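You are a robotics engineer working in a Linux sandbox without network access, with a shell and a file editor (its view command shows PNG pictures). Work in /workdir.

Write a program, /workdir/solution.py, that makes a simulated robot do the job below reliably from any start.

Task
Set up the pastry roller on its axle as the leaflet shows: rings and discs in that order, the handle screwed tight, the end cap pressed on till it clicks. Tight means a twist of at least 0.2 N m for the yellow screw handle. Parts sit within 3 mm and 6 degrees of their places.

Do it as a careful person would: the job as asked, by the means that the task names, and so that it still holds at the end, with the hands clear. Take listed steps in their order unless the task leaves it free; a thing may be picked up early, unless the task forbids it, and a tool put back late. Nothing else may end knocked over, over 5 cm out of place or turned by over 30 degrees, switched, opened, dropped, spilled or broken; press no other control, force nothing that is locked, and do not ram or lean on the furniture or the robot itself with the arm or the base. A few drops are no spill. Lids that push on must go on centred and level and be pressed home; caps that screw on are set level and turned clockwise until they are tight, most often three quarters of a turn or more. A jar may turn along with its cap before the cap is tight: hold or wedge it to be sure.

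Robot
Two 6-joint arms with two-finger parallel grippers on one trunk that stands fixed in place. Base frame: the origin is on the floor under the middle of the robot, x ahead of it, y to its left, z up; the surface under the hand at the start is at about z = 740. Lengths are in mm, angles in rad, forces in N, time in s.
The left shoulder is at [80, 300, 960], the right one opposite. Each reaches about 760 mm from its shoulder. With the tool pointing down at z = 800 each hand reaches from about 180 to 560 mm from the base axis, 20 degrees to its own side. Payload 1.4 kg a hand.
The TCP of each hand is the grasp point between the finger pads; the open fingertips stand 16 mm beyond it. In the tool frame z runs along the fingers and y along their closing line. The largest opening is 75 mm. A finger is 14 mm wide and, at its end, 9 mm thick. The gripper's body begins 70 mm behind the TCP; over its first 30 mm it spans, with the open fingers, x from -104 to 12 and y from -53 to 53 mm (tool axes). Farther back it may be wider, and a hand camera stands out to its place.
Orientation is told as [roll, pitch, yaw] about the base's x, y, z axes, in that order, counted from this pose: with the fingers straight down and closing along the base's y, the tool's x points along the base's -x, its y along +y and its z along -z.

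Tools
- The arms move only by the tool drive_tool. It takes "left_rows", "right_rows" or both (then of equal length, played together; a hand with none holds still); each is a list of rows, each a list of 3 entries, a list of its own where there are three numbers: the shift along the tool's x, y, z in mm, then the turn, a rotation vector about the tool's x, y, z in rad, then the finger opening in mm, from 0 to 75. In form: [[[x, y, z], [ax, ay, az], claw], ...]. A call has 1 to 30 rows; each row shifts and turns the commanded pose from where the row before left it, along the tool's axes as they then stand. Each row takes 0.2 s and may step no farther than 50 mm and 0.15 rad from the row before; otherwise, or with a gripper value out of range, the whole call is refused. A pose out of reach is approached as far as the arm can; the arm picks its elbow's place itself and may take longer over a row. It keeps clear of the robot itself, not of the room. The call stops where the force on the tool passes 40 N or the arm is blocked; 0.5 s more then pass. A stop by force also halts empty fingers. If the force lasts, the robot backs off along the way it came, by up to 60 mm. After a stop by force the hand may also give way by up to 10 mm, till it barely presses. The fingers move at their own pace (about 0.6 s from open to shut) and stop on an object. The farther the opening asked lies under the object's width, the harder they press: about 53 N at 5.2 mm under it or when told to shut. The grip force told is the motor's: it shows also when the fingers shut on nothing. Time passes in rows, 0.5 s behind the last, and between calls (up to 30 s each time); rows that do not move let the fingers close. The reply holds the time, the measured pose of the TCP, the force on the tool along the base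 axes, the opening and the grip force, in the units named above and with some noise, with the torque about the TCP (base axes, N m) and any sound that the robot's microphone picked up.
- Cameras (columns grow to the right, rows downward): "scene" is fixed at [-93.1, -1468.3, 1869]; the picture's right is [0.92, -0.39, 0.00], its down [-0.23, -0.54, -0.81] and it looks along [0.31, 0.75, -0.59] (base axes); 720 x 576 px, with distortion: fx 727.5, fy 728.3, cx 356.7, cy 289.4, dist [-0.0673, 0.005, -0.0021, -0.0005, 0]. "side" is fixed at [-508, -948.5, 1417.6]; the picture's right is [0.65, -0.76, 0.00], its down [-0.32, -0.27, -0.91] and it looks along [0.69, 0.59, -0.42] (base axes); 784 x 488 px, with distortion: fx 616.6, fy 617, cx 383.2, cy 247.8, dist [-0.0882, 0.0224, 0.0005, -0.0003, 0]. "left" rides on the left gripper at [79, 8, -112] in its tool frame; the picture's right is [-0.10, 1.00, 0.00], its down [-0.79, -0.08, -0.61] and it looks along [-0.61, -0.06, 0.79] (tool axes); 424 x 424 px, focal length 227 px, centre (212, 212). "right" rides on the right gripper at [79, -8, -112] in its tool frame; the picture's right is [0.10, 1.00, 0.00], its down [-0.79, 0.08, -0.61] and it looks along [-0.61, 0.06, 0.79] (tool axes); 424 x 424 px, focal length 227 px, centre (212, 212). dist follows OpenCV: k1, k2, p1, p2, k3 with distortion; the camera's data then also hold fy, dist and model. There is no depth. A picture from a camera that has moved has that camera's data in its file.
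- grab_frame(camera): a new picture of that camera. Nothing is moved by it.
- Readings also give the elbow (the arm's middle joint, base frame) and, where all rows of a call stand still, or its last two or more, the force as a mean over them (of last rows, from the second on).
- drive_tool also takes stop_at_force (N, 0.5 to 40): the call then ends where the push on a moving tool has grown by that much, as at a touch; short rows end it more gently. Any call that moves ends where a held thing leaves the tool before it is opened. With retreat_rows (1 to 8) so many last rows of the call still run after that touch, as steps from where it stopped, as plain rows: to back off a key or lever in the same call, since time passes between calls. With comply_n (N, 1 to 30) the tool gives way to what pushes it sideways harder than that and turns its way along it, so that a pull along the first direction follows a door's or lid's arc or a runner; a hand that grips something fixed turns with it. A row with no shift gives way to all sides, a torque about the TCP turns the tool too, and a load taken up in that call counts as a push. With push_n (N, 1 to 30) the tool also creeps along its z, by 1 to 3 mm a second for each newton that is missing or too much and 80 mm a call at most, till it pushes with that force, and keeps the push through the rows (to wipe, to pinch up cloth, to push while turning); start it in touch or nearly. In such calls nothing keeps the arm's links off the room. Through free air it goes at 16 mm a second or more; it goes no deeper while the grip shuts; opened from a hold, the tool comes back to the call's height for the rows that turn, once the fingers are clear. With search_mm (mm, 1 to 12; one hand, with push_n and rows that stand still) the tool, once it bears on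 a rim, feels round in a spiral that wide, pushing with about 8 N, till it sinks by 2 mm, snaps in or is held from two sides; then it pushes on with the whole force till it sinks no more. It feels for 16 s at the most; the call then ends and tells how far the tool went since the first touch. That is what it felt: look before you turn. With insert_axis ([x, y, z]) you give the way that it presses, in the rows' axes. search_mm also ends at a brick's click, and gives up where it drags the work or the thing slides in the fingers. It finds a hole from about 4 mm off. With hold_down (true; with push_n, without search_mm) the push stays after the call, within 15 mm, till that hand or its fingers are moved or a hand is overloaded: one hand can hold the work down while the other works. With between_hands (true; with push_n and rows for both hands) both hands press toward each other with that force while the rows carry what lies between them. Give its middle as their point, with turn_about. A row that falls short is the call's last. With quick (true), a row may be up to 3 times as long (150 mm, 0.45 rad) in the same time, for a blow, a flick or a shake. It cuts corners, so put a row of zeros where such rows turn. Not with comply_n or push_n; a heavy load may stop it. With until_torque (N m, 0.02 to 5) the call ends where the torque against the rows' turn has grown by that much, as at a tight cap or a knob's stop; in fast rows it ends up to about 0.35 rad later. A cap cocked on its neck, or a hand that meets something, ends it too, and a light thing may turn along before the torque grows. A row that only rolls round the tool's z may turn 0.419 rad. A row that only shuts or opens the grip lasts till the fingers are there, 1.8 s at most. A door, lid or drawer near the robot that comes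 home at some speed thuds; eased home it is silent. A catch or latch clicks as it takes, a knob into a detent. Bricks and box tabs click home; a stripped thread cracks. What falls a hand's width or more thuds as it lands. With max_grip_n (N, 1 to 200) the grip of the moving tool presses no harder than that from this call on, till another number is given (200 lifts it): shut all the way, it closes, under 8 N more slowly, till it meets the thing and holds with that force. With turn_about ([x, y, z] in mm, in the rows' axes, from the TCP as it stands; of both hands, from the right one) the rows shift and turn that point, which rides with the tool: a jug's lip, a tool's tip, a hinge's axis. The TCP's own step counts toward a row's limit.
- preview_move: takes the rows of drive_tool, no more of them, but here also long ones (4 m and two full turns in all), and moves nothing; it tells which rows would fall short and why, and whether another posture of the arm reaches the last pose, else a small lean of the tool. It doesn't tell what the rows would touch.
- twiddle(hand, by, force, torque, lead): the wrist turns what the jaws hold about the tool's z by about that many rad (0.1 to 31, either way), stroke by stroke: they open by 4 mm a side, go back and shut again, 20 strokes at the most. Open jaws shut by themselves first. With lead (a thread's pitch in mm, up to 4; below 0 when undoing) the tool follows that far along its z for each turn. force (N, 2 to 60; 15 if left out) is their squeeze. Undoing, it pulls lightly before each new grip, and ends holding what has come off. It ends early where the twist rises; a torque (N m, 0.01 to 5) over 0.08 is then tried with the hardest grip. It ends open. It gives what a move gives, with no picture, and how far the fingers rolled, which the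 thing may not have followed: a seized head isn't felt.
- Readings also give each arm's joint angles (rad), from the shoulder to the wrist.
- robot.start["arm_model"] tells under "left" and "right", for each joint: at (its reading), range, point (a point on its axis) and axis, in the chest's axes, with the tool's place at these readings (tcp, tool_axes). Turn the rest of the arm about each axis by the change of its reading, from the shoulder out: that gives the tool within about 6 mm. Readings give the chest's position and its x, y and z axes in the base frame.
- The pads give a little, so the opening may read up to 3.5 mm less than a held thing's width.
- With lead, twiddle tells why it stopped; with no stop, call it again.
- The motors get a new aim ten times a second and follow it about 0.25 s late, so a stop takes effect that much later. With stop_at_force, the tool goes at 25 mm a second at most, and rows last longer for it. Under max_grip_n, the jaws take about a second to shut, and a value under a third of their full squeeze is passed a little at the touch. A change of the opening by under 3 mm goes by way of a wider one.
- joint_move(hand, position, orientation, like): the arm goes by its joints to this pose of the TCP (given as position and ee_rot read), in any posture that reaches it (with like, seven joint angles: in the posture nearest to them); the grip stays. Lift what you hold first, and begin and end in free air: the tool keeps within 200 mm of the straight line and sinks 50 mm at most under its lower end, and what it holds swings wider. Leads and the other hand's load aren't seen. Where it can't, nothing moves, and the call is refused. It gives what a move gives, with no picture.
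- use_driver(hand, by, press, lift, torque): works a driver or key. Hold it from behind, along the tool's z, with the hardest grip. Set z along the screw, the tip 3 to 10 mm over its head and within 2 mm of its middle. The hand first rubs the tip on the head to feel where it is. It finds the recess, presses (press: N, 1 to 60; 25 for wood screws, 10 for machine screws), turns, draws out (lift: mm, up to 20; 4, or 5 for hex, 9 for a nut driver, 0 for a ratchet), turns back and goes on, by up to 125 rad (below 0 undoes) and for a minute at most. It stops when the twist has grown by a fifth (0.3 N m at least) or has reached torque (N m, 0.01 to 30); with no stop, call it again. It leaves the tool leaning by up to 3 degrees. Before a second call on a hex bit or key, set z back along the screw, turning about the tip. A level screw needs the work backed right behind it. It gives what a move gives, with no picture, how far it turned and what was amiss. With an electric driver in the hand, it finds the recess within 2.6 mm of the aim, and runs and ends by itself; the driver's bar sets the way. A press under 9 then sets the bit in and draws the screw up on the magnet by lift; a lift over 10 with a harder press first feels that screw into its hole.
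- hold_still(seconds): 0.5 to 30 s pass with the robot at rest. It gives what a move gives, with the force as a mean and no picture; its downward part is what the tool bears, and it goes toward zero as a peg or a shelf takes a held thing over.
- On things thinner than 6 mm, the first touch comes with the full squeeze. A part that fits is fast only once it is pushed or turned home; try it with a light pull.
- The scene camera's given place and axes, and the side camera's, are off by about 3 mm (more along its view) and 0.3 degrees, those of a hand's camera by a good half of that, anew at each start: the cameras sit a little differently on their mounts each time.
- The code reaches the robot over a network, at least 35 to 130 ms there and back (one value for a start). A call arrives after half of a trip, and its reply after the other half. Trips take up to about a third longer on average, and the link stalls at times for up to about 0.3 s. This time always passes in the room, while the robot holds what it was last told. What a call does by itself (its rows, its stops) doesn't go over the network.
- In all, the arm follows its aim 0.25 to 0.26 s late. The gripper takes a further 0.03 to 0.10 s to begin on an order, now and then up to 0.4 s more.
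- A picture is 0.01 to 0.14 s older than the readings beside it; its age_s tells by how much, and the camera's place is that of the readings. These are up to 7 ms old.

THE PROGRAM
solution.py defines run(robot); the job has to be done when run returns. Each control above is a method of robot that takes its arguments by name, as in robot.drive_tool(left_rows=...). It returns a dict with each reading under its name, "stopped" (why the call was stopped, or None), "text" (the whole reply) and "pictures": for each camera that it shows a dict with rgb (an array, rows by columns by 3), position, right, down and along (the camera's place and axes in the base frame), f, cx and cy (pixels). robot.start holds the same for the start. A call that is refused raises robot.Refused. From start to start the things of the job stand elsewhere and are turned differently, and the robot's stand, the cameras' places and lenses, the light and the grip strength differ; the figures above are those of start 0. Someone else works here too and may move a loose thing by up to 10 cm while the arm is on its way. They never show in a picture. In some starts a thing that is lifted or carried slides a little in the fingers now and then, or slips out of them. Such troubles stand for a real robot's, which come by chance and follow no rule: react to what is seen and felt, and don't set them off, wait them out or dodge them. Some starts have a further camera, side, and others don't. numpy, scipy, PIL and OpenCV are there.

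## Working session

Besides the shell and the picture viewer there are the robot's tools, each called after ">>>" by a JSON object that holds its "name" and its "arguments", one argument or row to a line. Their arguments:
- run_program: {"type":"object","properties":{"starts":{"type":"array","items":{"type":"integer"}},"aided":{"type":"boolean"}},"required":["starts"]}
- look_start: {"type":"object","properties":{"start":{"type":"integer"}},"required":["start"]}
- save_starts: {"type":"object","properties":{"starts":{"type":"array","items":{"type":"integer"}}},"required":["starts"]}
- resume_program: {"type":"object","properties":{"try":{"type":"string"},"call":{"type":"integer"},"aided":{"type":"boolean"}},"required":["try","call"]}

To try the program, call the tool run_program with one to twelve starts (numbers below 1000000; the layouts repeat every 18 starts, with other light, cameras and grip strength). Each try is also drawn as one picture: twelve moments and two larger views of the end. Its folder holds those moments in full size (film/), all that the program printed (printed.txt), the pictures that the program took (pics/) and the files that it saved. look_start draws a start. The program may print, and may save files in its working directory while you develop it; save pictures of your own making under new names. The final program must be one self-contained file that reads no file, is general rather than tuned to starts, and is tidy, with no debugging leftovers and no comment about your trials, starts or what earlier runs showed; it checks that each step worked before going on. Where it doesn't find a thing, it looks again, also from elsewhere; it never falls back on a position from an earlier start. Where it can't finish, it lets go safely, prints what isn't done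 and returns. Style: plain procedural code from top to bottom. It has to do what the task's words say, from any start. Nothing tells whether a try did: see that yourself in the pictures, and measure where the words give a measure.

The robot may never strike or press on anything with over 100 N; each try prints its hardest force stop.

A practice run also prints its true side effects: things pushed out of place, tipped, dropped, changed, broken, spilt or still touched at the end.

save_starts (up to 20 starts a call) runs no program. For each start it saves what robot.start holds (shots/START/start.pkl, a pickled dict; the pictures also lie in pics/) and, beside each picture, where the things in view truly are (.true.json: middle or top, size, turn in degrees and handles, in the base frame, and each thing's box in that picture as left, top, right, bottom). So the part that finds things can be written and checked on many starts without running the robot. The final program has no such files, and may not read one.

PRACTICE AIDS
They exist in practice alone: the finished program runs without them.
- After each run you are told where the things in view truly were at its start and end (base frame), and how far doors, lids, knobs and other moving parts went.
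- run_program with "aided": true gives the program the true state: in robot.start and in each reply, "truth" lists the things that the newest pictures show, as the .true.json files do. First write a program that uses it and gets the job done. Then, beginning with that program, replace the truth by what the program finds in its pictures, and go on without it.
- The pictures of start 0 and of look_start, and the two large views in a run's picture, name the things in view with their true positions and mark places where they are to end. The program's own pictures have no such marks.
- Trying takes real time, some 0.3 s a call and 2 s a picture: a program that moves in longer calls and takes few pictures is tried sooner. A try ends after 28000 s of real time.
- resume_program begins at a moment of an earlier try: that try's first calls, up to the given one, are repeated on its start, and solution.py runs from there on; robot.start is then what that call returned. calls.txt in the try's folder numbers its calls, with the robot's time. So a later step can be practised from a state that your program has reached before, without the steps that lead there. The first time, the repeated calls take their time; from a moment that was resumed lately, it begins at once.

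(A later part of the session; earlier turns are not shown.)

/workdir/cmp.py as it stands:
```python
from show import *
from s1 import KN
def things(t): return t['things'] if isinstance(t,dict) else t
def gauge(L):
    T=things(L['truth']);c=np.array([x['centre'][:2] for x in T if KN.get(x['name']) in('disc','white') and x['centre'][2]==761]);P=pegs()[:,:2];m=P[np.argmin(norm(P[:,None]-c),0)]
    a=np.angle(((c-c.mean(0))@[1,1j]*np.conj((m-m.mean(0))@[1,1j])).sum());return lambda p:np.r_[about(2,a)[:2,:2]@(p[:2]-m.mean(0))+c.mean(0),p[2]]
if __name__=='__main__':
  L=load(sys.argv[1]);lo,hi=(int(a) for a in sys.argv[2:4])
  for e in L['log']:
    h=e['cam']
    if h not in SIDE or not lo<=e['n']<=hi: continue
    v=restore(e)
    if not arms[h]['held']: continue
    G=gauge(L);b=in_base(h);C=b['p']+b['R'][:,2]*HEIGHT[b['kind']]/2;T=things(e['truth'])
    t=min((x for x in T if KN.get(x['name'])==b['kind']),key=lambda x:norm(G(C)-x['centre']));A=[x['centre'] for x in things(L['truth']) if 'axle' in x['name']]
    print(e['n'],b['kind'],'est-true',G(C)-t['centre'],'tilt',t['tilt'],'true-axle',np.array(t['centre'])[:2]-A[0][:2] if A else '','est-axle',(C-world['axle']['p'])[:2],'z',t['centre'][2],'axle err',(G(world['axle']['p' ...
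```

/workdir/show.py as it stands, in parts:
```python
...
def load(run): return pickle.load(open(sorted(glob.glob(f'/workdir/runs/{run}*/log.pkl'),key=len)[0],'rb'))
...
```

```bash
cd /workdir; cat src/f_handling.py
```

```text
# ---------------------------------------------------------------- picking up

PAD = np.array([0.0, 0.0, 5.0])
GRIP_HEIGHT = {"white": 5, "disc": 5, "orange": 9, "green": 9, "blue": 9, "handle": 36, "cap": 8}
GRIP_WIDTH = {"white": 56, "disc": 52, "orange": 48, "green": 48, "blue": 48, "handle": 24, "cap": 28}
TILTS = np.radians([-20, -15, -10, 0, 10, 20, 25, 30, 35, 40, 45, 50, 55, 60])


def swing_to(axis, start=UP):
    """The least rotation that takes the start direction to this axis."""
    cross = np.cross(start, axis)
    return rotation(cross / np.sinc(np.arctan2(norm(cross), start @ axis) / np.pi))


def open_for(kind):
    return min(75, GRIP_WIDTH[kind] + 20)


def grasp_pose(part, yaw, tilt):
    """The tool pose that takes a part across its axis, with the fingertips just clear of the ground."""
    axis = part["R"][:, 2]
    R = swing_to(axis) @ attitude(yaw, tilt)
    tips = (np.array([[x, y, 16] for x in (-6, 7) for y in (-0.5, 0.5)]) * [1, GRIP_WIDTH[part["kind"]] + 6, 1] - PAD)
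    tips = part["p"] + tips @ np.swapaxes(R, -1, -2)
    lowest = part["p"][2] - RADIUS[part["kind"]] * norm(axis[:2])
    # Fingertips that reach under a white ring would pinch the disc that it is put on.
    under = 3 if part["kind"] == "white" else 8 if part.get("level", True) else 1
    ground = np.maximum(ground_at(tips), lowest - under)
    height = np.maximum(GRIP_HEIGHT[part["kind"]], (ground + 1.5 - tips[..., 2]).max(-1) / axis[2])
    return part["p"] + height[..., None] * axis - R @ PAD, R


def way_out(R):
    """The side from which the hand comes to a part: from above, or along the fingers where they lean back."""
    return np.where(R[..., 2, :1] > 0, -R[..., 2], UP)


def in_tool(part, p, R):
    return {"kind": part["kind"], "p": (part["p"] - p) @ R, "R": R.T @ part["R"]}


def in_base(hand):
    (p, R), held = tool_pose(hand), arms[hand]["held"]
    return {"kind": held["kind"], "p": p + R @ held["p"], "R": R @ held["R"]}


def carry_pose(held, place, yaw):
    """The tool pose, heading along yaw, that has the held part upright at this place."""
    level = attitude(0.0, np.arctan2(-held["R"][0, 2], -held["R"][2, 2]))
    R = about(2, yaw) @ swing_to(UP, level @ held["R"][:, 2]) @ level
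    return place - R @ held["p"], R


def next_seat():
    """Where the next part of the roller belongs."""
    return world["axle"]["p"] + (AXLE_SEAT + sum(HEIGHT[part["kind"]] for part in world["stack"])) * UP


def entry_of(kind):
    """Where a part's underside first meets what it goes onto."""
    return next_seat() if kind == "cap" else world["axle"]["p"] + AXLE_TIP * UP


def best_carry(hand, held, places, skip=None):
    """The heading from which the held part is best brought to all these places: (merit, yaw)."""
    turns = np.radians(np.arange(-80, 81, 10))
    yaws, room = outward(hand, places[0]) + turns, 15
    for place in places:
        q = inverse(hand, *carry_pose(held, place, yaws), arms[hand]["errors"])
        room = np.minimum(room, clearance(hand, q, GRIP_WIDTH[held["kind"]] + 8, None, skip))
    merit = np.where(room > -2, 0.5 * room - 4 * turns ** 2 - overstretch(q) / 2, -99)
    return merit.max(), yaws[np.argmax(merit)]


def widest_stroke(hand, held):
    """The widest clockwise stroke of the handle, in whole sixths of a turn: (merit, first heading, last heading)."""
    yaws, room = outward(hand, next_seat()) + np.radians(np.arange(-100, 101, 5)), 99
    for place in (entry_of("handle") + 22 * UP, entry_of("handle") - 13 * UP):
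        q = inverse(hand, *carry_pose(held, place, yaws), arms[hand]["errors"])
        room = np.minimum(room, clearance(hand, q, open_for("handle"), slack=0.1))
    for steps in (24, 12):
        starts = [k for k in range(steps, len(yaws)) if room[k - steps:k + 1].min() > 2]
        if starts:
            first = starts[len(starts) // 2]
            return steps - 20 + min(len(starts), 3), yaws[first], yaws[first - steps]
    return -99, None, None


def onto_axle(hand, held):
    """How well, and from which heading, the held part can be put on the axle; the merit is -99 if not at all."""
    kind = held["kind"]
    if kind == "handle":
        return widest_stroke(hand, held)[:2]
    return best_carry(hand, held, [entry_of(kind) + 22 * UP, entry_of(kind) - (7 if kind == "cap" else 14) * UP])


def grasp_options(hand, part, skip=None):
    """Ways for a hand to take a part, best first: (merit, yaw, tilt).

    A disc is taken between two lobes. The handle is best taken on its flats, but the fingers can turn it there.
    """
    kind, ahead = part["kind"], outward(hand, part["p"])
    own = swing_to(part["R"][:, 2]).T @ part["R"]
    square = np.arctan2(own[1, 0], own[0, 0]) + (kind == "disc") * np.pi / 12 - ahead
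    step = np.pi / 6 if kind == "disc" else np.pi / 18
    turns = wrap(square, step) * (kind in SYMMETRY) + step * np.arange(-10, 11)
    askew = abs(wrap(turns - square, np.pi / 3)) * (kind == "handle")
    usable = (abs(turns) < 1.8) & (askew < 0.4)
    turn, askew, tilt = np.array([[*pair, tilt] for pair in zip(turns[usable], askew[usable]) for tilt in TILTS]).T
    p, R = grasp_pose(part, ahead + turn, tilt)
    postures = inverse(hand, p + np.multiply.outer([0, 20, 45], way_out(R)), np.array([R] * 3), arms[hand]["errors"])
    room = clearance(hand, postures, open_for(kind), None, skip or part).min(0)
    bite = (HEIGHT[kind] - 3.5 * (kind == "disc") - (p + R @ PAD - part["p"]) @ part["R"][:, 2]
            + 11 * np.cos(tilt) + 7 * np.sin(tilt))
    merit = np.minimum(room, 10) - 3 * turn ** 2 + np.minimum(bite, 9) - 12 * abs(tilt - 0.55) - 25 * askew
    merit -= overstretch(postures[0]) + 2 * np.maximum(3 - room, 0)
    for place, failed_yaw, failed_tilt in arms[hand]["failed grasps"]:
        merit -= 15 * (norm(place - part["p"]) < 10) * (np.hypot(ahead + turn - failed_yaw, tilt - failed_tilt) < 0.3)
    return sorted(zip(merit[room > -1], (ahead + turn)[room > -1], tilt[room > -1]), reverse=True)


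def plan_direct(hand, part, skip=None):
    """The best grasp with which this hand can also put the part on the axle: (merit, yaw, tilt) or None."""
    plans = {}
    for merit, yaw, tilt in grasp_options(hand, part, skip):
        if tilt not in plans:
            held = in_tool(part, *grasp_pose(part, yaw, tilt))
            plans[tilt] = (merit + onto_axle(hand, held)[0], yaw, tilt)
    return max((plan for plan in plans.values() if plan[0] > -50), default=None)


def free_places(kind, skip=None):
    """Empty pegs, or for the handle and the cap empty cells between them."""
    board = world["board"]
    cells = np.array([[x, y, 0] for x in (-1, 1) for y in (-1, 1)]) * PEG_PITCH / 2 + BOARD_TOP * UP
    return [place for place in (pegs() if kind in ORDER else board["p"] + cells @ board["R"].T)
            if all(norm((other["p"] - place)[:2]) > RADIUS[kind] + RADIUS[other["kind"]] + 8
                   for other in world["parts"] if other is not skip)]


def at_its_turn(kind, judge):
    """What judge gives once the roller has grown up to the turn of this kind of part."""
    stack = world["stack"]
    for earlier in world["wanted"][:world["wanted"].index(kind)]:
        world["stack"] = world["stack"] + [new_thing(earlier, next_seat())]
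    verdict = judge()
    world["stack"] = stack
    return verdict


def ease_from(part, place):
    """How well a part could be taken from this place straight to the axle; -99 if not at all."""
    moved = new_thing(part["kind"], place)
    plans = at_its_turn(part["kind"], lambda: [plan_direct(hand, moved, part) for hand in SIDE])
    return max((plan[0] for plan in plans if plan), default=-99)


def will_be_shut_in(part):
    """Whether the growing roller is going to leave hardly any way to grasp a part."""
    def ways():
        return sum(len(grasp_options(hand, part)) for hand in SIDE)

    return at_its_turn(part["kind"], ways) < min(4, ways())


def readiness(hand):
    """The merit of using a hand that is calibrated, or already at work."""
    return 8 * bool(arms[hand]["sightings"]) + 2 * (hand == world["at work"])


def plan_relay(part):
    """How to bring a part to a place on the board from where it can go on the axle: (hand, yaw, tilt, place)."""
    onward = [(ease_from(part, place), place) for place in free_places(part["kind"], part)]
    best = (-50, None)
    for hand in SIDE:
        tried = set()
        for merit, yaw, tilt in grasp_options(hand, part):
            if tilt not in tried:
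                tried.add(tilt)
                held = in_tool(part, *grasp_pose(part, yaw, tilt))
                for further, place in onward:
                    total = merit + further + best_carry(hand, held, [place, place + 30 * UP], part)[0]
                    total += readiness(hand)
                    if total > best[0]:
                        best = (total, (hand, yaw, tilt, place))
    return best[1]


def plan(part):
    """The hand and grasp for a part and, where it cannot go straight on the axle, a place to set it down first."""
    direct = [(found[0] + readiness(hand), hand, *found[1:]) for hand in SIDE if (found := plan_direct(hand, part))]
    return (*max(direct)[1:], None) if direct else plan_relay(part)


def make_room(robot, hand):
    """Get the other arm out of this one's way."""
    other = "left" if hand == "right" else "right"
    if world["at work"] != hand and not park(robot, other):
        raise Unfinished(f"the {other} arm cannot be moved out of the way")
    world["at work"] = hand


def ready(robot, hand):
    """Make an arm fit for work."""
    make_room(robot, hand)
    if not arms[hand]["sightings"]:
        calibrate(robot, hand)


def go_to(robot, hand, p, R):
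    return travel(robot, hand, inverse(hand, p, R, arms[hand]["errors"]))


def forget(part):
    world["parts"] = [other for other in world["parts"] if other is not part]


def draw_back(robot, hand):
    """Take the empty hand up or back, whichever has more room."""
    arm, (p, R) = arms[hand], tool_pose(hand)
    ways = np.array([45 * UP, 30 * UP - 30 * R[:, 2], -55 * R[:, 2]])
    q = inverse(hand, p + ways, np.array([R] * 3), arm["errors"])
    room = clearance(hand, q, arm["claw"], slack=0.0)
    if room.max() > -99:
        glide(robot, hand, p + ways[np.argmax(np.minimum(room, 25) - overstretch(q))], R)


def let_go(robot, hand):
    arm = arms[hand]
    relax(robot, hand)
    set_claw(robot, hand, open_for(arm["held"]["kind"]) if arm["held"] else 75)
    arm["held"] = None
    draw_back(robot, hand)


def gripping(hand):
    """Whether the fingers stand as wide as the part that they should hold."""
    arm = arms[hand]
    return bool(arm["held"]) and abs(arm["width"] - GRIP_WIDTH[arm["held"]["kind"]] + 3) < 9


def check_hold(hand, view):
    """Whether the part is still in the fingers; notes how it now sits there.

    The farther a fit has the part slide or tip, the better it must match the picture to be believed.
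    """
    if not gripping(hand):
        return False
    held, view = arms[hand]["held"], from_the_tool(hand, view)
    best = fit_closely(view, held, [0.7, 0.5, 0.7, 0.01, 0.01, 0.05], (), (2, 2))
    merit = best["score"]
    kept = merit  #D
    shifts = [(0, 0, 0), (-4, 2, 0), (4, -2, 0), (3, 5, 0), (-3, -5, 0), (0, 0, 0.25), (0, 0, -0.25)]
    for enough, shifts in ((0.9, shifts), (0.75, 2 * np.array(shifts[1:] + [(4, 2, 0), (-4, -2, 0)]))):
        for x, z, lean in shifts if best["score"] < enough else []:
            for turn in (0, SYMMETRY[held["kind"]] / 2) if held["kind"] in SYMMETRY else (0,):
                guess = nudged({**held, "R": held["R"] @ about(2, turn)}, np.array([x, 0, z, 0, lean, 0]))
                slid = fit_closely(view, guess, [3, 0.7, 3, 0.02, 0.06, 0.1], (), (5, 3, 2, 2))
                doubt = 0.05 + 0.008 * norm(slid["p"] - held["p"]) + 0.5 * norm((slid["R"] - held["R"])[:, 2])
                if slid["score"] - doubt > merit:
                    best, merit = slid, slid["score"] - doubt
    say("  hold", held["p"], best["p"] - held["p"], best["R"][:, 2] - held["R"][:, 2], "%.2f %.2f" % (kept, best["score"]), arms[hand]["width"])  #D
    arms[hand]["held"] = best
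    return True


def confirm(robot, hand, part):
    """Look at a part from close by and bring the list of parts up to date. True if it lies as it was seen."""
    view = photograph(robot, hand)
    take_bearing(hand, view)
    seen = examine(view, part, fixtures() + [other for other in world["parts"] if other is not part])
    say("  seen", part["kind"], seen["p"], seen["p"] - part["p"], seen["R"][:, 2], "%.2f" % seen["score"], seen["level"], seen["dbg"])  #D
    same = norm(seen["p"] - part["p"]) < 10 and norm(seen["R"][:, 2] - part["R"][:, 2]) < 0.15
    forget(part)
    if seen["score"] > 0.55:
        part.update(seen, score=1.2)
        world["parts"].append(part)
    update_parts(view)
    return same and seen["score"] > 0.55


def pick(robot, hand, part, yaw, tilt):
    """Take a part. False if it is no longer as it was seen, or the fingers did not get it."""
    arm, kind, before = arms[hand], part["kind"], part["R"]
    p, R = grasp_pose(part, yaw, tilt)
    arm["claw"], out = open_for(kind), way_out(R)
    if not (go_to(robot, hand, p + 45 * out, R) and confirm(robot, hand, part)):
        return False
    if kind in SYMMETRY:
        yaw += wrap(rotation_vector(part["R"] @ before.T)[2], SYMMETRY[kind])
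    p, R = grasp_pose(part, yaw, tilt)
    if clearance(hand, inverse(hand, p, R, arm["errors"])[None], arm["claw"], None, part, slack=0.02) < -4:
        say("  no room")  #D
        return False
    glide(robot, hand, p + (HEIGHT[kind] / 4 + 14) * out, R)
    glide(robot, hand, p + 2 * out, R, step=6)
    if not settle(robot, hand, p, R, across=1.5):
        glide(robot, hand, p + 45 * out, R)
        return False
    set_claw(robot, hand, 0)
    held = arm["held"] = in_tool(part, *tool_pose(hand))
    held["p"][1] = -HEIGHT[kind] / 2 * held["R"][1, 2]
    if kind == "handle":
        held["R"] = held["R"] @ about(2, -wrap(np.arctan2(held["R"][1, 0], held["R"][1, 1]), np.pi / 3))
    forget(part)
    say("  grip", arm["width"], tool_pose(hand)[0] - p)  #D
    if gripping(hand):
        glide(robot, hand, p + 14 * UP, R, step=5, push=0)
        glide(robot, hand, p + 40 * out, R)
    return check_hold(hand, photograph(robot, hand))


def line_up(robot, hand, place, yaw):
    """Bring the held part to just over a place. Gives the tool pose that has it at that place, or None."""
    arm = arms[hand]
    if not go_to(robot, hand, *carry_pose(arm["held"], place + 22 * UP, yaw)):
        return None
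    for gap in (10, 4):
        view = photograph(robot, hand)
        if not check_hold(hand, view):
            return None
        if gap == 10:
            take_bearing(hand, view)
        p, R = carry_pose(arm["held"], place, yaw)
        glide(robot, hand, p + gap * UP, R, step=6)
    return (p, R) if gripping(hand) else None


def stir(robot, hand, p, R, radii, push):
    """Feel round in widening circles, bearing down lightly, until the held part sinks in."""
    rest = tool_pose(hand)[0][2]
    for radius in radii:
        places = np.r_[p[:2], rest] + np.vstack([circle(radius, 0, 12), np.zeros((1, 3))])
        trace(robot, hand, places, np.array([R] * len(places)), push=push)
        say("  stir", radius, tool_pose(hand)[0] - p, arms[hand]["force"])  #D
        if tool_pose(hand)[0][2] < rest - 3:
            return True
    return False


def sink(robot, hand, p, R, radii):
    """Lower the held part to this pose over a rim that it may catch on."""
    glide(robot, hand, p, R, step=3, push=0)
    say("  sink", tool_pose(hand)[0] - p, arms[hand]["force"])  #D
    return tool_pose(hand)[0][2] < p[2] + 4 or stir(robot, hand, p, R, radii, 4)


def set_down(robot, hand, place):
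    """Put the held part on a peg, the board or the table. False if it cannot be brought there."""
    arm = arms[hand]
    kind = arm["held"]["kind"]
    merit, yaw = best_carry(hand, arm["held"], [place, place + 30 * UP])
    pose = line_up(robot, hand, place + 8 * UP, yaw) if merit > -50 else None
    if pose is None:
        return False
    p, R = pose
    settle(robot, hand, p + 4 * UP, R)
    fingertips = p[2] + 16 * R[2, 2] - 7 * abs(R[2, 0])
    sink(robot, hand, p - min(7.5, fingertips - ground_at(place) - 1) * UP, R, (2, 4))
    world["parts"].append({**new_thing(kind, place), "score": 0.6, "level": True})
    world["moved"].add(kind)
    let_go(robot, hand)
    return True


def room_on_table(places, skip=None):
    """How far these places on the table lie from anything else."""
    room = [beyond_board(places), outside(abs(from_stand(places)[:, :2]) - PLATE[:2]), before_leaflet(places),
            on_map(world["from clutter"], places) * on_map(world["bare"], places)]
    room += [norm((places - part["p"])[:, :2]) - RADIUS[part["kind"]] for part in world["parts"] if part is not skip]
    return np.min(room, 0)


def put_aside(robot, hand):
    """Free the hand: set what it holds on the board, else on the table, else on whatever lies under it."""
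    arm = arms[hand]
    if not arm["held"]:
        return
    kind, table = arm["held"]["kind"], TABLE_GRID[::6, ::6].reshape(-1, 3)
    for places in (free_places(kind), table[room_on_table(table) > RADIUS[kind] + 25]):
        for place in sorted(places, key=lambda place: norm(place - tool_pose(hand)[0]))[:9]:
            if gripping(hand) and set_down(robot, hand, place):
                return
    p, R = tool_pose(hand)
    if gripping(hand):
        glide(robot, hand, p - (in_base(hand)["p"][2] - TABLE_Z) * UP, R, step=5, push=0, stop_at_force=12)
    world["last seen"][kind] = np.r_[p[:2], TABLE_Z]
    let_go(robot, hand)


# ---------------------------------------------------------------- parts that are missing or out of reach

def is_missing(kind):
    return sum(part["kind"] == kind for part in world["parts"]) < world["wanted"].count(kind)


def look_over(robot, place):
    """Look at a place on the table with whichever hand can, and list the parts there."""
    for hand in sorted(SIDE, key=lambda hand: hand != world["at work"]):
        if len(viewpoints(hand, place, 240, 430)):
            ready(robot, hand)
            arms[hand]["claw"] = 75
            view = look_at(robot, hand, place, 240, 430)
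            if view:
                return update_parts(view)


def hints(robot, kind):
    """Places where the fixed cameras show something like this part that is not yet accounted for."""
    park(robot, world["at work"])
    found = []
    for camera in world["fixed cameras"]:
        view = develop(robot.grab_frame(camera=camera)["pictures"][camera], camera)
        found += spot(view, kind, TABLE_Z + BOARD_TOP, fixtures())[:4]
    return [p for _, p in sorted(found, key=lambda hint: -hint[0])
            if all(norm((part["p"] - p)[:2]) > 30 for part in world["parts"])]


def search(robot, kind):
    """Look for a part: where it was last, where the fixed cameras suggest, then all round the board."""
    def visit(places):
        for place in places:
            if is_missing(kind):
                say(" SEARCH", kind, place)  #D
                look_over(robot, place)

    visit([world["last seen"].pop(kind)] if kind in world["last seen"] else [])
    visit(hints(robot, kind) if is_missing(kind) else [])
    around = np.vstack([np.zeros(3), circle(200, 0, 6), circle(340, 0, 8)]) + world["board"]["p"]
    visit(around[in_workspace(around)])
    if not any(part["kind"] == kind for part in world["parts"]):
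        raise Unfinished(f"the {NAMES[kind]} is not to be found")


def slides_freely(part, pull):
    """Whether a part can slide this far over the table without meeting anything."""
    return room_on_table(part["p"] + np.linspace(0.2, 1, 9)[:, None] * pull, part).min() > RADIUS[part["kind"]] + 3


def hooked(part, R):
    """The TCP's place when a corner of the shut fingertips rests in a ring's hole."""
    return part["p"] + max(HEIGHT[part["kind"]] - 6, 4) * UP - R @ FINGERTIP[0]


def plan_drag(part):
    """How a fingertip can draw a ring to where it can be gripped: (hand, tool axes, pull) or None."""
    pulls = [pull for length in (30, 50, 75, 100) for pull in circle(length, 0, 20) if slides_freely(part, pull)]
    gains = [max([-99] + [option[0] for hand in SIDE for option in grasp_options(hand, moved, part)[:1]])
             for moved in (new_thing(part["kind"], part["p"] + pull) for pull in pulls)]
    turn, tilt, roll = (grid.ravel() for grid in np.meshgrid(np.arange(-1.2, 1.3, 0.15), np.arange(0.3, 1.1, 0.08),
                                                             np.arange(-0.6, 0.7, 0.15)))
    best = (-30, None)
    for hand in SIDE:
        R = attitude(outward(hand, part["p"]) + turn, tilt) @ about(2, roll)

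        def room(shift, axes):
            q = inverse(hand, hooked(part, axes) + shift, axes, arms[hand]["errors"])
            return clearance(hand, q, 0, None, part, slack=0.03)

        R = R[np.minimum(room(0 * UP, R), room(45 * UP, R)) > 0]
        for gain, pull in zip(gains, pulls) if len(R) else []:
            least = np.min([room(shift, R) for shift in (0 * UP, pull / 2, pull, pull + 30 * UP)], 0)
            merit = np.where(least > 0, gain + np.minimum(least, 12) - 10 * abs(R[:, 2, 1]) - norm(pull) / 25, -99)
            if merit.max() > best[0]:
                best = (merit.max(), (hand, R[np.argmax(merit)], pull))
                world['dbg'] = (gain, least[np.argmax(merit)])  #D
    return best[1]


def drag(robot, part):
    """Draw a ring that no hand can grip to a better place, with a fingertip in its hole."""
    way = plan_drag(part) if part["kind"] != "handle" else None
    if way is None:
        raise Unfinished(f"the {NAMES[part['kind']]} lies out of reach")
    hand, R, pull = way
    world["last seen"][part["kind"]] = part["p"]
    say("DRAG", hand, part["p"], pull, R[:, 2], R[2, 1])  #D
    if hand != world["at work"]:
        return ready(robot, hand)
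    arms[hand]["claw"] = 60
    if not (go_to(robot, hand, hooked(part, R) + 45 * UP, R) and confirm(robot, hand, part)):
        return
    set_claw(robot, hand, 0, force=10)
    p = hooked(part, R)
    glide(robot, hand, p + 12 * UP, R)
    settle(robot, hand, p + 12 * UP, R, across=1.5, upright=3)
    glide(robot, hand, p, R, step=4, push=3)
    say("  hooked", tool_pose(hand)[0] - p, arms[hand]["force"])  #D
    glide(robot, hand, p + pull, R, step=4, push=3)
    say("  drawn", tool_pose(hand)[0] - p - pull, arms[hand]["force"])  #D
    glide(robot, hand, p + pull + 40 * UP, R, step=8)
    part["p"] = world["last seen"][part["kind"]] = part["p"] + pull
    set_claw(robot, hand, 60)
    confirm(robot, hand, part)


def take(robot, part, way):
    """Take the next step of a plan for a part. True if the hand then holds it, ready for the axle."""
    hand, yaw, tilt, place = way
    origin = world["last seen"][part["kind"]] = part["p"]
    say("PLAN", part["kind"], part["p"], way)  #D
    if hand != world["at work"]:
        ready(robot, hand)
        return False
    if not pick(robot, hand, part, yaw, tilt):
        arms[hand]["failed grasps"].append((origin, yaw, tilt))
    elif place is None:
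        return True
    else:
        set_down(robot, hand, place)
    put_aside(robot, hand)
    return False


def fetch(robot, kind):
    """Get a part of this kind into a hand that can put it on the axle; gives that hand."""
    for _ in range(12):
        if is_missing(kind):
            search(robot, kind)
        options = [(plan(part), part) for part in world["parts"] if part["kind"] == kind]
        way, part = min(options, key=lambda option: 2 if option[0] is None else option[0][3] is not None)
        if way is None:
            drag(robot, part)
        elif take(robot, part, way):
            return way[0]
    raise Unfinished(f"the {NAMES[kind]} cannot be picked up")


def rescue_parts(robot):
    """Move to the board any part that the growing roller would put out of reach."""
    for _ in range(4):
        options = [(way, part) for part in world["parts"] if will_be_shut_in(part) and (way := plan_relay(part))]
        if not options:
            return
        take(robot, options[0][1], options[0][0])


# ---------------------------------------------------------------- putting parts on

# Places to try for a hole, ahead of and beside its forecast. Pictures tell distance less well than direction.
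HOPS = [(0, 0), (3, 0), (1.5, 2.5), (1.5, -2.5), (-3, 0), (6, 0), (-1.5, 2.5), (-1.5, -2.5), (0, 0), (4.5, 2.5),
        (4.5, -2.5), (-6, 0), (-4.5, 2.5), (-4.5, -2.5)]


def is_caught(robot, hand):
    """Whether the held part is on a pin: it does not follow when the hand is drawn to both sides."""
    (p, R), ends = tool_pose(hand), []
    for side in (9, -9, 0):
        places = np.linspace(tool_pose(hand)[0], p + side * heading(yaw_and_tilt(R)[0] + np.pi / 2), 6)[1:]
        trace(robot, hand, places, np.array([R] * 5), push=0)
        ends.append(tool_pose(hand)[0])
    say("  span %.1f" % norm(ends[0] - ends[1]), arms[hand]["force"])  #D
    return norm(ends[0] - ends[1]) < 12


def find_hole(robot, hand, p, R):
    """Lower the held part on the tip below it, in new places until it goes over. Gives the TCP's place, or None."""
    held, rim = arms[hand]["held"], p[2]
    for hop in HOPS:
        shift = about(2, yaw_and_tilt(R)[0]) @ [*hop, 0]
        settle(robot, hand, np.r_[(p + shift)[:2], rim + 4], R)
        sink(robot, hand, p + shift - 8 * UP, R, (2, 4) if held["kind"] in ORDER else ())
        say("  hop", hop, tool_pose(hand)[0] - p)  #D
        if not gripping(hand):
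            break
        rim = max(rim, tool_pose(hand)[0][2])
        if tool_pose(hand)[0][2] < rim - 3.3 and (held["kind"] != "handle" or is_caught(robot, hand)):
            held["p"] = held["p"] - shift @ R
            return p + shift
        glide(robot, hand, np.r_[(p + shift)[:2], rim + 4], R, step=4, push=0)
    return None


def slide_on(robot, hand, p, R):
    """Take the held ring or disc down the axle as far as the hand has room. True once it is well on."""
    tip, seat = entry_of(arms[hand]["held"]["kind"]), next_seat()
    if not sink(robot, hand, p - min(24, tip[2] - seat[2] - 1) * UP, R, (1.5, 2.5, 3.5)):
        return check_hold(hand, photograph(robot, hand)) and in_base(hand)["p"][2] < tip[2] - 11
    fingertips = p[2] + 16 * R[2, 2] - 7 * abs(R[2, 0])
    deepest = min(min(fingertips, tip[2]) - seat[2] - 2, ((tip - p) @ R[:, 2] + 58) / -R[2, 2])
    if deepest > 26:
        glide(robot, hand, p - deepest * UP, R, step=8, push=0, stop_at_force=20)
    say("  down", deepest, tool_pose(hand)[0] - p, arms[hand]["force"])  #D
    return True
```

```bash
cd /workdir; sed -n '/^80/,/^103/p' runs/032_start154/calls.txt | cut -c1-200 | head -40; head -c 1500 runs/032_start154/printed.txt; ls runs/032_start154; cat t66.py; cat src/a_zdev.py
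```

```text
80 228.9 s grab_frame
81 231.8 s drive_tool
82 233.1 s drive_tool
83 234.1 s drive_tool
84 235.0 s drive_tool
85 236.0 s drive_tool
86 237.1 s drive_tool
87 237.8 s drive_tool
88 238.6 s drive_tool
89 239.4 s drive_tool
90 240.2 s drive_tool
91 241.5 s drive_tool
92 249.1 s drive_tool
93 250.9 s drive_tool
94 250.9 s grab_frame
95 259.5 s drive_tool
96 260.6 s drive_tool
97 260.7 s grab_frame
98 262.9 s drive_tool
99 264.6 s drive_tool
100 265.4 s drive_tool
101 266.2 s drive_tool
102 267.8 s drive_tool
103 269.0 s drive_tool
The roller is set up.
a_0.pkl
a_1.pkl
a_10.pkl
a_2.pkl
a_3.pkl
a_4.pkl
a_5.pkl
a_6.pkl
a_7.pkl
a_8.pkl
a_9.pkl
calls.txt
film
film.png
log.pkl
pics
printed.txt
say.txt
solution.py
from cmp import *
L=load(sys.argv[1]);n0=int(sys.argv[2]);ns=list(map(int,sys.argv[3:]))
e=[e for e in L['log'] if e['n']==n0][0];v=restore(e);h=e['cam']
print('axle',world['axle']['p'],'errors',arms[h]['errors'][:13].round(3).tolist())
for n,name,kw,text in L['calls']:
    if n in ns:
        q=np.delete(eval([l for l in text.split('\n') if l.startswith(h+'_joint angles')][0].split(':')[1]),2)
        C,r=arm_balls(h,q,48);P=posts()
        d=np.array([np.hypot(np.maximum(np.hypot(C[:,0]-x,C[:,1]-y)-R,0),np.maximum(C[:,2]-t,0))-r for x,y,R,t in P])
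        i,j=np.unravel_index(d.argmin(),d.shape)
        p,R,pts=forward(h,q,arms[h]['errors'])
        print(n,q,'post',P[i],'ball',j-len(r),C[j],r[j],'d %.1f'%d.min(),'arm balls',d[:,-12:].min(0))
        print('    elbow',pts[0],'wrist',pts[1],'clear',clearance(h,q[None],48,None,world['parts'][0]))
np.set_printoptions(suppress=True, linewidth=220, precision=2)  #D
SAY = [None]  #D
def say(*a):  #D
    if SAY[0]: print(*a, file=SAY[0], flush=True)  #D
```

```bash
cd /workdir; cat src/b_motion.py
```

```text
# ---------------------------------------------------------------- moving

FRICTION_LAG = np.array([3.4, 11, 7, 6, 6.5, 6]) / 1000
STIFFNESS = np.array([80, 90, 80, 40, 12, 12]) * 1000.0


def meet_arm(start, hand):
    """Set up an arm's state from the first readings."""
    roll, pitch, yaw = start[hand + "_ee_rot"]
    R, picture = about(2, yaw) @ about(1, pitch) @ about(0, roll) @ DOWN, start["pictures"][hand]
    q = np.delete(start[hand + "_joint angles"], 2)
    mount = (picture["position"] - np.array(start[hand + "_position"])) @ R, R.T @ axes_of(picture)
    arms[hand] = {"q": q, "aim": q, "lag": np.zeros(6), "bias": np.zeros(6), "play": 0.0, "errors": AS_READ,
                  "claw": 75.0, "width": start[hand + "_width"], "held": None, "sightings": [],
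                  "failed grasps": [], "told": mount, "camera": mount}


def note(hand, reply, path=None):
    """Take in the readings after a move that went along this path of joint angles."""
    arm, q = arms[hand], np.delete(reply[hand + "_joint angles"], 2)
    swings = [q[0]] if path is None else path[:, 0] + np.linspace(1, 0, len(path), False)[::-1] * (q[0] - path[-1, 0])
    for step in np.diff([arm["q"][0], *swings]):
        arm["play"] = np.clip(arm["play"] + step / USUAL_PLAY, -1, 1)
    arm.update(q=q, width=reply[hand + "_width"], force=np.array(reply[hand + "_wrist_force"]),
               torque=np.array(reply[hand + "_ft_torque"]))
    world["heard"] += reply["text"].partition("heard:")[2].partition("\n")[0]


def lead(hand, path, push):
    """Aims for these joint angles that lead by the joints' friction, and by what presses the hand down with push."""
    arm, aims = arms[hand], []
    for step, q in zip(np.diff([arm["q"], *path], axis=0), path):
        arm["lag"] = arm["lag"] + (np.sign(step) * FRICTION_LAG - arm["lag"]) * (1 - np.exp(-abs(step) / 0.0015))
        heights = forward(hand, q + 0.001 * np.eye(7, 6), AS_READ)[0][:, 2] * 1000
        aims.append(q + arm["bias"] + arm["lag"] - push * (heights[:6] - heights[6]) / STIFFNESS)
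    p, R, _ = forward(hand, np.array([arm["aim"], aims[0]]), AS_READ)
    extra = int(max(norm(p[1] - p[0]) / 40, norm(rotation_vector(R[0].T @ R[1])) / 0.135))
    return np.vstack([np.linspace(arm["aim"], aims[0], extra + 1, endpoint=False), aims])


def drive(robot, hand, aims, path=None, **options):
    """Send the arm through these aims, of which the first is its present one. True unless it met something."""
    arm, bend = arms[hand], arms[hand]["q"][2]
    p, R, _ = forward(hand, np.array(aims), AS_READ)
    rows = [[((p[i + 1] - p[i]) @ R[i]).tolist(), rotation_vector(R[i].T @ R[i + 1]).tolist(), float(arm["claw"])]
            for i in range(len(aims) - 1)]
    reply = robot.drive_tool(**{hand + "_rows": rows}, **options)
    note(hand, reply, None if reply["stopped"] else path)
    arm["aim"], fell_short = aims[-1], "out of reach" in reply["text"]
    if reply["stopped"] or fell_short:
        arm.update(aim=arm["q"], lag=np.zeros(6), bias=np.zeros(6))
    if fell_short:
        with suppress(robot.Refused):  # an absolute move makes the robot's aim known again
            robot.joint_move(hand=hand, position=list(reply[hand + "_position"]),
                             orientation=list(reply[hand + "_ee_rot"]), like=list(reply[hand + "_joint angles"]))
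    if min(bend, arm["q"][2]) < 0.55 and abs(bend - arm["q"][2]) > 0.1:
        note(hand, robot.hold_still(seconds=3))  # a nearly straight arm is slow to come to rest
    return not reply["stopped"] and "leant" not in reply["text"]


def follow(robot, hand, path, push=None, **options):
    """Drive through these joint angles, one row each. True unless the arm was stopped.

    A push tells that the hand is in touch with something. In free air the arm's sag is learnt from where it ends.
    """
    arm = arms[hand]
    for first in range(0, len(path), 26):
        stretch = path[first:first + 26]
        if not drive(robot, hand, lead(hand, stretch, push or 0), stretch, **options):
            return False
    if push is None:
        miss = path[-1] - arm["q"]
        arm["bias"] = arm["bias"] + 0.6 * miss / max(1, abs(miss).max() / 0.02)
    return True


def eased(hand, first, last):
    """Joint angles from one posture to another, starting and ending gently."""
    p, R, _ = forward(hand, np.linspace(first, last, 9), AS_READ)
    turn = max(norm(rotation_vector(R[i].T @ R[i + 1])) for i in range(8))
    count = int(8 * max(norm(np.diff(p, axis=0)).max() / 26, turn / 0.075)) + 2
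    return first + (last - first) * (0.5 - 0.5 * np.cos(np.arange(1, count + 1) * np.pi / count))[:, None]


def trace(robot, hand, places, axes, **options):
    """Move the TCP through these poses, one row each."""
    arm = arms[hand]
    path = inverse(hand, places, axes, arm["errors"])
    play, link = arm["play"], link_angles(arm["q"], arm["play"], arm["errors"])[0]
    for q in path:
        play, link = np.clip(play + (q[0] - link) / 0.0006, -1, 1), q[0]
        q[0] += play * (USUAL_PLAY + arm["errors"][PLAY])
    return follow(robot, hand, path, **options)


def glide(robot, hand, p, R, step=12.0, **options):
    """Move the TCP in a straight line."""
    p0, R0 = tool_pose(hand)
    turn = rotation_vector(R @ R0.T)
    count = int(max(norm(p - p0) / step, norm(turn) / 0.06)) + 1
    shares = np.arange(1, count + 1) / count
    axes = np.array([rotation(share * turn) @ R0 for share in shares])
    return trace(robot, hand, p0 + shares[:, None] * (p - p0), axes, **options)


def settle(robot, hand, p, R, across=1.0, upright=1.2):
    """Correct for the joints' friction until the TCP rests at this pose. False if it stays clearly short of it."""
    for _ in range(8):
        miss = tool_pose(hand)[0] - p
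        say("   settle", miss)  #D
        if norm(miss[:2]) < across and abs(miss[2]) < upright:
            break
        if not glide(robot, hand, p, R):
            return False
    return norm(tool_pose(hand)[0] - p) < 4.5


def relax(robot, hand):
    """Stop pressing: bring the aim back to where the hand is."""
    follow(robot, hand, np.array([arms[hand]["q"]] * 2), push=0)


def set_claw(robot, hand, opening, force=200):
    arms[hand]["claw"] = opening
    drive(robot, hand, [arms[hand]["aim"]] * 3, max_grip_n=force)


# ---------------------------------------------------------------- keeping clear

SHELF = np.array([[-70, -425, 790], [162, 425, 860]])
MAST = np.array([-46, 0])


def hand_balls(hand, opening):
    """The gripper and its camera as balls (x, y, z, radius) in the tool frame; the first 16 are the fingertips."""
    rows = [(11.5, -2.5, 2.5, 9, 2), (4, -9, 2, 10, 3), (-5, -20, 1, 13, 3), (-18, -38, 1, 17, 4),
            (-33, -60, 0.5, 21, 5), (-48, -84, 0, 25, 6), (-64, -93, 0, 26, 6)]
    balls = [[x, side * (opening + thick) / 2, z, thick / 2 + 0.5]
             for z, low, high, thick, count in rows for x in np.linspace(low, high, count) for side in (-1, 1)]
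    balls += [[x, y, -87, 18] for x in np.linspace(-88, -4, 4) for y in np.linspace(-38, 38, 4)]
    balls += [[-44, 0, z, 33] for z in (-120, -150)] + [[x, 8 * SIDE[hand], -112, 11] for x in (15, 40)]
    return np.array(balls + [[79, 8 * SIDE[hand], -112, 20]], float)


def arm_balls(hand, q, opening, held=None):
    """Centres and radii of balls that cover the hand, what it holds, the wrist and the forearm."""
    p, R, (elbow, wrist, centre, motor) = forward(hand, q, arms[hand]["errors"])
    balls = hand_balls(hand, opening)
    if held:
        rim = RADIUS[held["kind"]] - 8
        points = held["p"] + drum(rim, 6, max(6, HEIGHT[held["kind"]] - 6), 6) @ held["R"].T
        balls = np.vstack([balls, np.c_[points, np.full(len(points), 8)]])
    across = 14 * heading(np.pi / 2 - SIDE[hand] * q[..., 0])
    links = [wrist + share * (elbow - wrist) + side * across for share in (0, 0.13, 0.27, 0.45) for side in (-1, 1)]
    links += [centre, motor, (centre + wrist) / 2, wrist + 0.65 * (elbow - wrist)]
    links += [corner + side * across for side in (-1.8, 1.8)
              for corner in (wrist + 0.45 * (centre - wrist), wrist + 0.1 * (elbow - wrist) - 25 * UP)]
    centres = np.concatenate([p[..., None, :] + balls[:, :3] @ np.swapaxes(R, -1, -2), np.stack(links, -2)], -2)
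    return centres, np.r_[balls[:, 3], [35] * 8, [38] * 4, [26] * 4]


def posts(skip=None):
    """What stands on the table as upright cylinders: x, y, radius, top."""
    found = [[*part["p"][:2], RADIUS[part["kind"]], part["p"][2] + HEIGHT[part["kind"]] + 25 * norm(part["R"][:2, 2])]
             for part in world["parts"] + world["stack"] if part is not skip]
    found += [[*peg[:2], 12, peg[2] + 7] for peg in pegs()]
    if "axle" in world:
        x, y, z = world["axle"]["p"]
        found += [[x, y, 26, z + 45], [x, y, 17, z + AXLE_SEAT], [x, y, 6, z + AXLE_TIP]]
    else:
        found += [[*world["board"]["p"][:2], 400, TABLE_Z + AXLE_TIP]]
    return np.array(found)


def outside(excess):
    return norm(np.maximum(excess, 0)) + np.minimum(excess.max(-1), 0)


def clearance(hand, q, opening, held=None, skip=None, floor=TABLE_Z, slack=0.05):
    """Least room between the arm in these postures and all else; far below zero where a joint is near its limit."""
    reachable = ((q > JOINT_LOW + slack) & (q < JOINT_HIGH - slack)).all(-1) & (q[..., 2] > 0.4 + slack)
    result = np.full(reachable.shape, -99.0)
    q = q[reachable]
    centres, radii = arm_balls(hand, q, opening, held)
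    height = centres[..., 2]
    fingertips = np.arange(len(radii)) < 16
    room = height - floor + 20 * fingertips * (floor == TABLE_Z)
    room = np.minimum(room, np.hypot(on_map(world["from clutter"], centres), np.maximum(height - TABLE_Z - 45, 0))
                      + 99 * fingertips)
    as_read = centres + (forward(hand, q, AS_READ)[0] - forward(hand, q, arms[hand]["errors"])[0])[:, None]
    for points in (centres, as_read):
        room = np.minimum(room, outside(np.maximum(SHELF[0] - points, points - SHELF[1])) - 7)
    room = np.minimum(room, norm(centres[..., :2] - MAST) - 90)
    on_board = abs((centres - world["board"]["p"]) @ world["board"]["R"]) - [BOARD_HALF, BOARD_HALF, BOARD_TOP]
    room = np.minimum(room, outside(on_board) + 10 * (on_board[..., :2].max(-1) < 0) * fingertips)
    room = np.minimum(room, np.maximum(before_leaflet(centres), height - TABLE_Z - 270))
    if "axle" in world:
        room = np.minimum(room, outside(abs(from_stand(centres)) - PLATE - 1))
    room = np.minimum(room, norm(abs(centres[..., :2]) - [60, 300]) - 66 + np.maximum(height - 1010, 0))
    for x, y, radius, top in posts(skip):
        aside, above = np.hypot(centres[..., 0] - x, centres[..., 1] - y) - radius, height - top
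        room = np.minimum(room, np.hypot(np.maximum(aside, 0), np.maximum(above, 0)))
    other = "left" if hand == "right" else "right"
    if other != world["at work"]:  # else it is parked before this arm moves
        for point in forward(other, arms[other]["q"], AS_READ)[2]:
            room = np.minimum(room, norm(centres - point) - 110)
    result[reachable] = (room - radii).min(-1)
    return result


def overstretch(q):
    """A penalty for postures in which the arm is so straight that it sags."""
    return 30 * np.maximum(0.9 - q[..., 2], 0)


def usual_margin(hand):
    return 22 if len(arms[hand]["sightings"]) > 2 else 50


def find_way(hand, goal, margin):
    """The shortest way to a posture, by up to two detours, that keeps this margin: a list of legs, or None."""
    arm = arms[hand]

    def room(q, slack=-1.0):
        return clearance(hand, q, max(arm["width"], arm["claw"]), arm["held"], floor=TABLE_Z + 1, slack=slack)

    def length(first, last):
        return norm((last - first) * [450, 400, 350, 150, 120, 80])

    def passable(first, last):
        way = np.linspace(first, last, int(length(first, last) / min(14, margin)) + 2)
        needed = np.min([0 * way[:, 0] + margin] + [free - 3 + 0.12 * length(q, way) for q, free in ends], 0)
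        return (room(way) >= needed).all()

    def detours(q):
        p, R, _ = forward(hand, q, arm["errors"])
        shifts = np.array([[-back, aside, up] for up in (0, 40, 90, 160, 240) for back in (0, 50, 110, 180, 260)
                           for aside in (0, -70, 70)])[1:] @ about(2, -SIDE[hand] * q[0]).T
        options = inverse(hand, p + shifts, np.array([R] * len(shifts)), arm["errors"])
        return [q] + [option for option in options[room(options, 0.0) > margin] if passable(q, option)]

    ends = [(q, room(q[None])[0]) for q in (arm["q"], goal)]
    if passable(arm["q"], goal):
        return [(arm["q"], goal)]
    arrivals = detours(goal)
    ways = [[arm["q"], a, b, goal] for a in detours(arm["q"]) for b in arrivals]
    for way in sorted(ways, key=lambda way: sum(map(length, way, way[1:])))[:400]:
        if passable(way[1], way[2]):
            return [(first, last) for first, last in zip(way, way[1:]) if first is not last]
    return None


def travel(robot, hand, goal):
    """Go to a posture, keeping clear of everything. False if there is no way or the move was stopped."""
    for margin in usual_margin(hand) * np.array([1, 0.55, 0.25]):
        legs = find_way(hand, goal, margin)
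        if legs:
            say("  travel", hand, len(legs), margin, forward(hand, goal, arms[hand]["errors"])[0])  #D
            path = np.vstack([eased(hand, *leg) for leg in legs] + [goal] * 3)
            return follow(robot, hand, path) and abs(arms[hand]["q"] - goal).max() < 0.15
    say("  NO WAY", hand, arms[hand]["q"], goal, forward(hand, goal, arms[hand]["errors"])[0])  #D
    return False


def park(robot, hand):
    """Swing an arm out to its own side, clear of the work and of the fixed cameras' view."""
    yaw = 0.8 * SIDE[hand]
    p = np.array([60, 300 * SIDE[hand], 1070]) + 220 * heading(np.float64(yaw))
    return travel(robot, hand, inverse(hand, p, attitude(yaw, 0.35), AS_READ))
```

```bash
cd /workdir; cat > t69.py <<'E'
from cmp import *
L=load(sys.argv[1]);a,b=int(sys.argv[2]),int(sys.argv[3])
for n,name,kw,text in L['calls']:
    if a<=n<=b:
        keep=[l for l in text.split('\n') if l.startswith(('right_position','right_wrist_force','right_width','right_joint','heard','stopped','clock')) or 'leant' in l]
        rows=kw.get('right_rows')
        print(n,name,len(rows) if rows else '',{k:v for k,v in kw.items() if not k.endswith('rows')},' | '.join(keep)[:330])
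        if rows and n in (97,98,99): print(np.round([r[0]+r[1]+[r[2]] for r in rows],3))
for e in L['log']:
    if a<=e['n']<=b:
        print(e['n'],e.keys() if e['n']==97 else '')
        tr=e.get('truth')
        if tr:
            for t in tr:
                if 'orange' in t['name']: print('   ',t)
E
python3 t69.py 032_start154 78 102 2>&1 | cut -c1-420
```

```text
78 grab_frame  {'camera': 'right'} 
79 drive_tool 17 {} clock: 228.8 | right_position: [490.6, -532.9, 814.1] | right_wrist_force: [0.4, -0.2, 1.3] | right_width: 67.5 | right_joint angles: [-0.557, 0.675, 0.0, 1.653, 0.295, 1.267, -0.487]
80 grab_frame  {'camera': 'right'} 
81 drive_tool 3 {} clock: 231.8 | right_position: [487.1, -534.0, 783.4] | right_wrist_force: [-0.1, 0.6, 0.8] | right_width: 67.5 | right_joint angles: [-0.562, 0.742, 0.0, 1.672, 0.232, 1.265, -0.497]
82 drive_tool 3 {} clock: 233.1 | right_position: [495.4, -540.0, 777.0] | right_wrist_force: [0.6, -0.2, 3.1] | right_width: 67.5 | right_joint angles: [-0.567, 0.764, 0.0, 1.677, 0.157, 1.253, -0.496]
83 drive_tool 2 {} clock: 234.1 | right_position: [496.5, -537.7, 776.2] | right_wrist_force: [-1.3, 0.2, 5.4] | right_width: 67.5 | right_joint angles: [-0.562, 0.766, 0.0, 1.679, 0.155, 1.26, -0.496]
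84 drive_tool 2 {} clock: 235.0 | right_position: [496.2, -537.8, 775.6] | right_wrist_force: [-2.5, 0.8, 6.4] | right_width: 67.5 | right_joint angles: [-0.56, 0.768, 0.0, 1.679, 0.155, 1.265, -0.497]
85 drive_tool 2 {} clock: 236.0 | right_position: [496.0, -537.7, 775.1] | right_wrist_force: [-2.8, 1.7, 8.2] | right_width: 67.5 | right_joint angles: [-0.56, 0.77, 0.0, 1.674, 0.162, 1.264, -0.499]
86 drive_tool 2 {} clock: 237.1 | right_position: [496.5, -537.7, 774.4] | right_wrist_force: [-2.7, 1.8, 10.9] | right_width: 67.4 | right_joint angles: [-0.56, 0.771, 0.0, 1.677, 0.155, 1.264, -0.497]
87 drive_tool 1 {} clock: 237.8 | right_position: [496.3, -538.0, 774.1] | right_wrist_force: [-3.2, 1.9, 11.8] | right_width: 67.4 | right_joint angles: [-0.56, 0.771, 0.0, 1.677, 0.154, 1.264, -0.499]
88 drive_tool 1 {} clock: 238.6 | right_position: [495.7, -537.7, 773.7] | right_wrist_force: [-4.1, 1.3, 11.0] | right_width: 67.5 | right_joint angles: [-0.56, 0.771, 0.0, 1.677, 0.155, 1.265, -0.497]
89 drive_tool 1 {} clock: 239.4 | right_position: [495.5, -538.0, 773.3] | right_wrist_force: [-2.4, 0.2, 13.5] | right_width: 67.5 | right_joint angles: [-0.56, 0.773, 0.0, 1.677, 0.155, 1.265, -0.499]
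90 drive_tool 1 {} clock: 240.2 | right_position: [495.6, -537.9, 773.3] | right_wrist_force: [-3.4, 0.6, 13.6] | right_width: 67.5 | right_joint angles: [-0.56, 0.773, 0.0, 1.677, 0.155, 1.265, -0.499]
91 drive_tool 4 {} clock: 241.5 | right_position: [464.0, -514.3, 767.4] | right_wrist_force: [-2.2, 1.1, -0.2] | right_width: 67.7 | right_joint angles: [-0.559, 0.761, 0.0, 1.674, 0.34, 1.255, -0.492]
92 drive_tool 26 {} clock: 249.1 | right_position: [469.9, -514.4, 828.9] | right_wrist_force: [0.1, 0.0, 1.5] | right_width: 67.9 | right_joint angles: [-0.45, 0.651, 0.0, 1.578, 0.543, 1.796, 0.543]
93 drive_tool 6 {} clock: 250.9 | right_position: [463.5, -513.4, 772.5] | right_wrist_force: [0.4, 1.1, 0.1] | right_width: 67.9 | right_joint angles: [-0.454, 0.737, 0.0, 1.686, 0.347, 1.796, 0.541]
94 grab_frame  {'camera': 'right'} 
95 drive_tool 26 {} clock: 259.5 | right_position: [478.4, -558.9, 779.5] | right_wrist_force: [0.8, -0.1, 1.4] | right_width: 67.9 | right_joint angles: [-0.607, 0.813, 0.0, 1.529, 0.368, 1.335, -0.307]
96 drive_tool 3 {} clock: 260.6 | right_position: [478.4, -560.1, 780.4] | right_wrist_force: [-0.1, 0.9, -0.2] | right_width: 67.9 | right_joint angles: [-0.607, 0.812, 0.0, 1.529, 0.367, 1.34, -0.307]
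97 grab_frame  {'camera': 'right'} 
98 drive_tool 3 {} clock: 262.9 | right_position: [474.9, -558.8, 767.2] | right_wrist_force: [0.2, 0.1, 2.8] | right_width: 67.9 | right_joint angles: [-0.607, 0.84, 0.0, 1.529, 0.36, 1.342, -0.307] | stopped in row 3 (right hand): the force on the tool passed its limit at 40 N (the readings are from after the stop); the commanded pose is now the
[[27.7  4.  20.2 -0.   0.1  0.  68. ]
 [-8.8 -5.   2.9  0.  -0.  -0.  68. ]
 [-8.8 -5.1  3.2  0.  -0.  -0.  68. ]]
99 drive_tool 6 {} clock: 264.6 | right_position: [500.2, -582.8, 769.8] | right_wrist_force: [-2.0, 2.2, 0.6] | right_width: 67.9 | right_joint angles: [-0.614, 0.866, 0.0, 1.513, 0.216, 1.351, -0.319]
[[-3.9 -5.3  4.8  0.  -0.  -0.  68. ]
 [-4.9 -3.5  2.1  0.  -0.  -0.  68. ]
 [-4.8 -3.1  2.1  0.  -0.  -0.  68. ]
 [-4.6 -2.9  2.2  0.  -0.  -0.  68. ]
 [-4.5 -2.8  2.4  0.  -0.  -0.  68. ]
 [-4.4 -2.8  2.5  0.  -0.  -0.  68. ]]
100 drive_tool 1 {} clock: 265.4 | right_position: [502.8, -580.1, 767.3] | right_wrist_force: [0.5, 0.0, 0.9] | right_width: 67.9 | right_joint angles: [-0.609, 0.867, 0.0, 1.524, 0.192, 1.346, -0.316]
101 drive_tool 1 {} clock: 266.2 | right_position: [502.6, -579.8, 766.5] | right_wrist_force: [-1.4, 0.7, 1.7] | right_width: 67.9 | right_joint angles: [-0.607, 0.869, 0.0, 1.524, 0.194, 1.351, -0.318]
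102 drive_tool 2 {'max_grip_n': 200} clock: 267.8 | right_position: [503.1, -580.0, 766.4] | right_wrist_force: [-1.6, 1.9, 1.5] | right_width: 46.2 | right_joint angles: [-0.607, 0.871, 0.0, 1.518, 0.197, 1.349, -0.316]
78 
    {'name': 'orange ribbed ring', 'centre': [492.0, -525.0, 749.0], 'size': [48.0, 48.0, 18.0], 'yaw': -9.0, 'tilt': 0, 'foot_top_z': [740.0, 758.0]}
80 
    {'name': 'orange ribbed ring', 'centre': [492.0, -525.0, 749.0], 'size': [48.0, 48.0, 18.0], 'yaw': -9.0, 'tilt': 0, 'foot_top_z': [740.0, 758.0]}
94 
    {'name': 'orange ribbed ring', 'centre': [503.0, -571.0, 749.0], 'size': [48.0, 48.0, 18.0], 'yaw': -5.0, 'tilt': 0, 'foot_top_z': [740.0, 758.0]}
97 dict_keys(['n', 'cam', 'picture', 'truth', 'state'])
    {'name': 'orange ribbed ring', 'centre': [504.0, -571.0, 749.0], 'size': [48.0, 48.0, 18.0], 'yaw': -5.0, 'tilt': 0, 'foot_top_z': [740.0, 758.0]}
```

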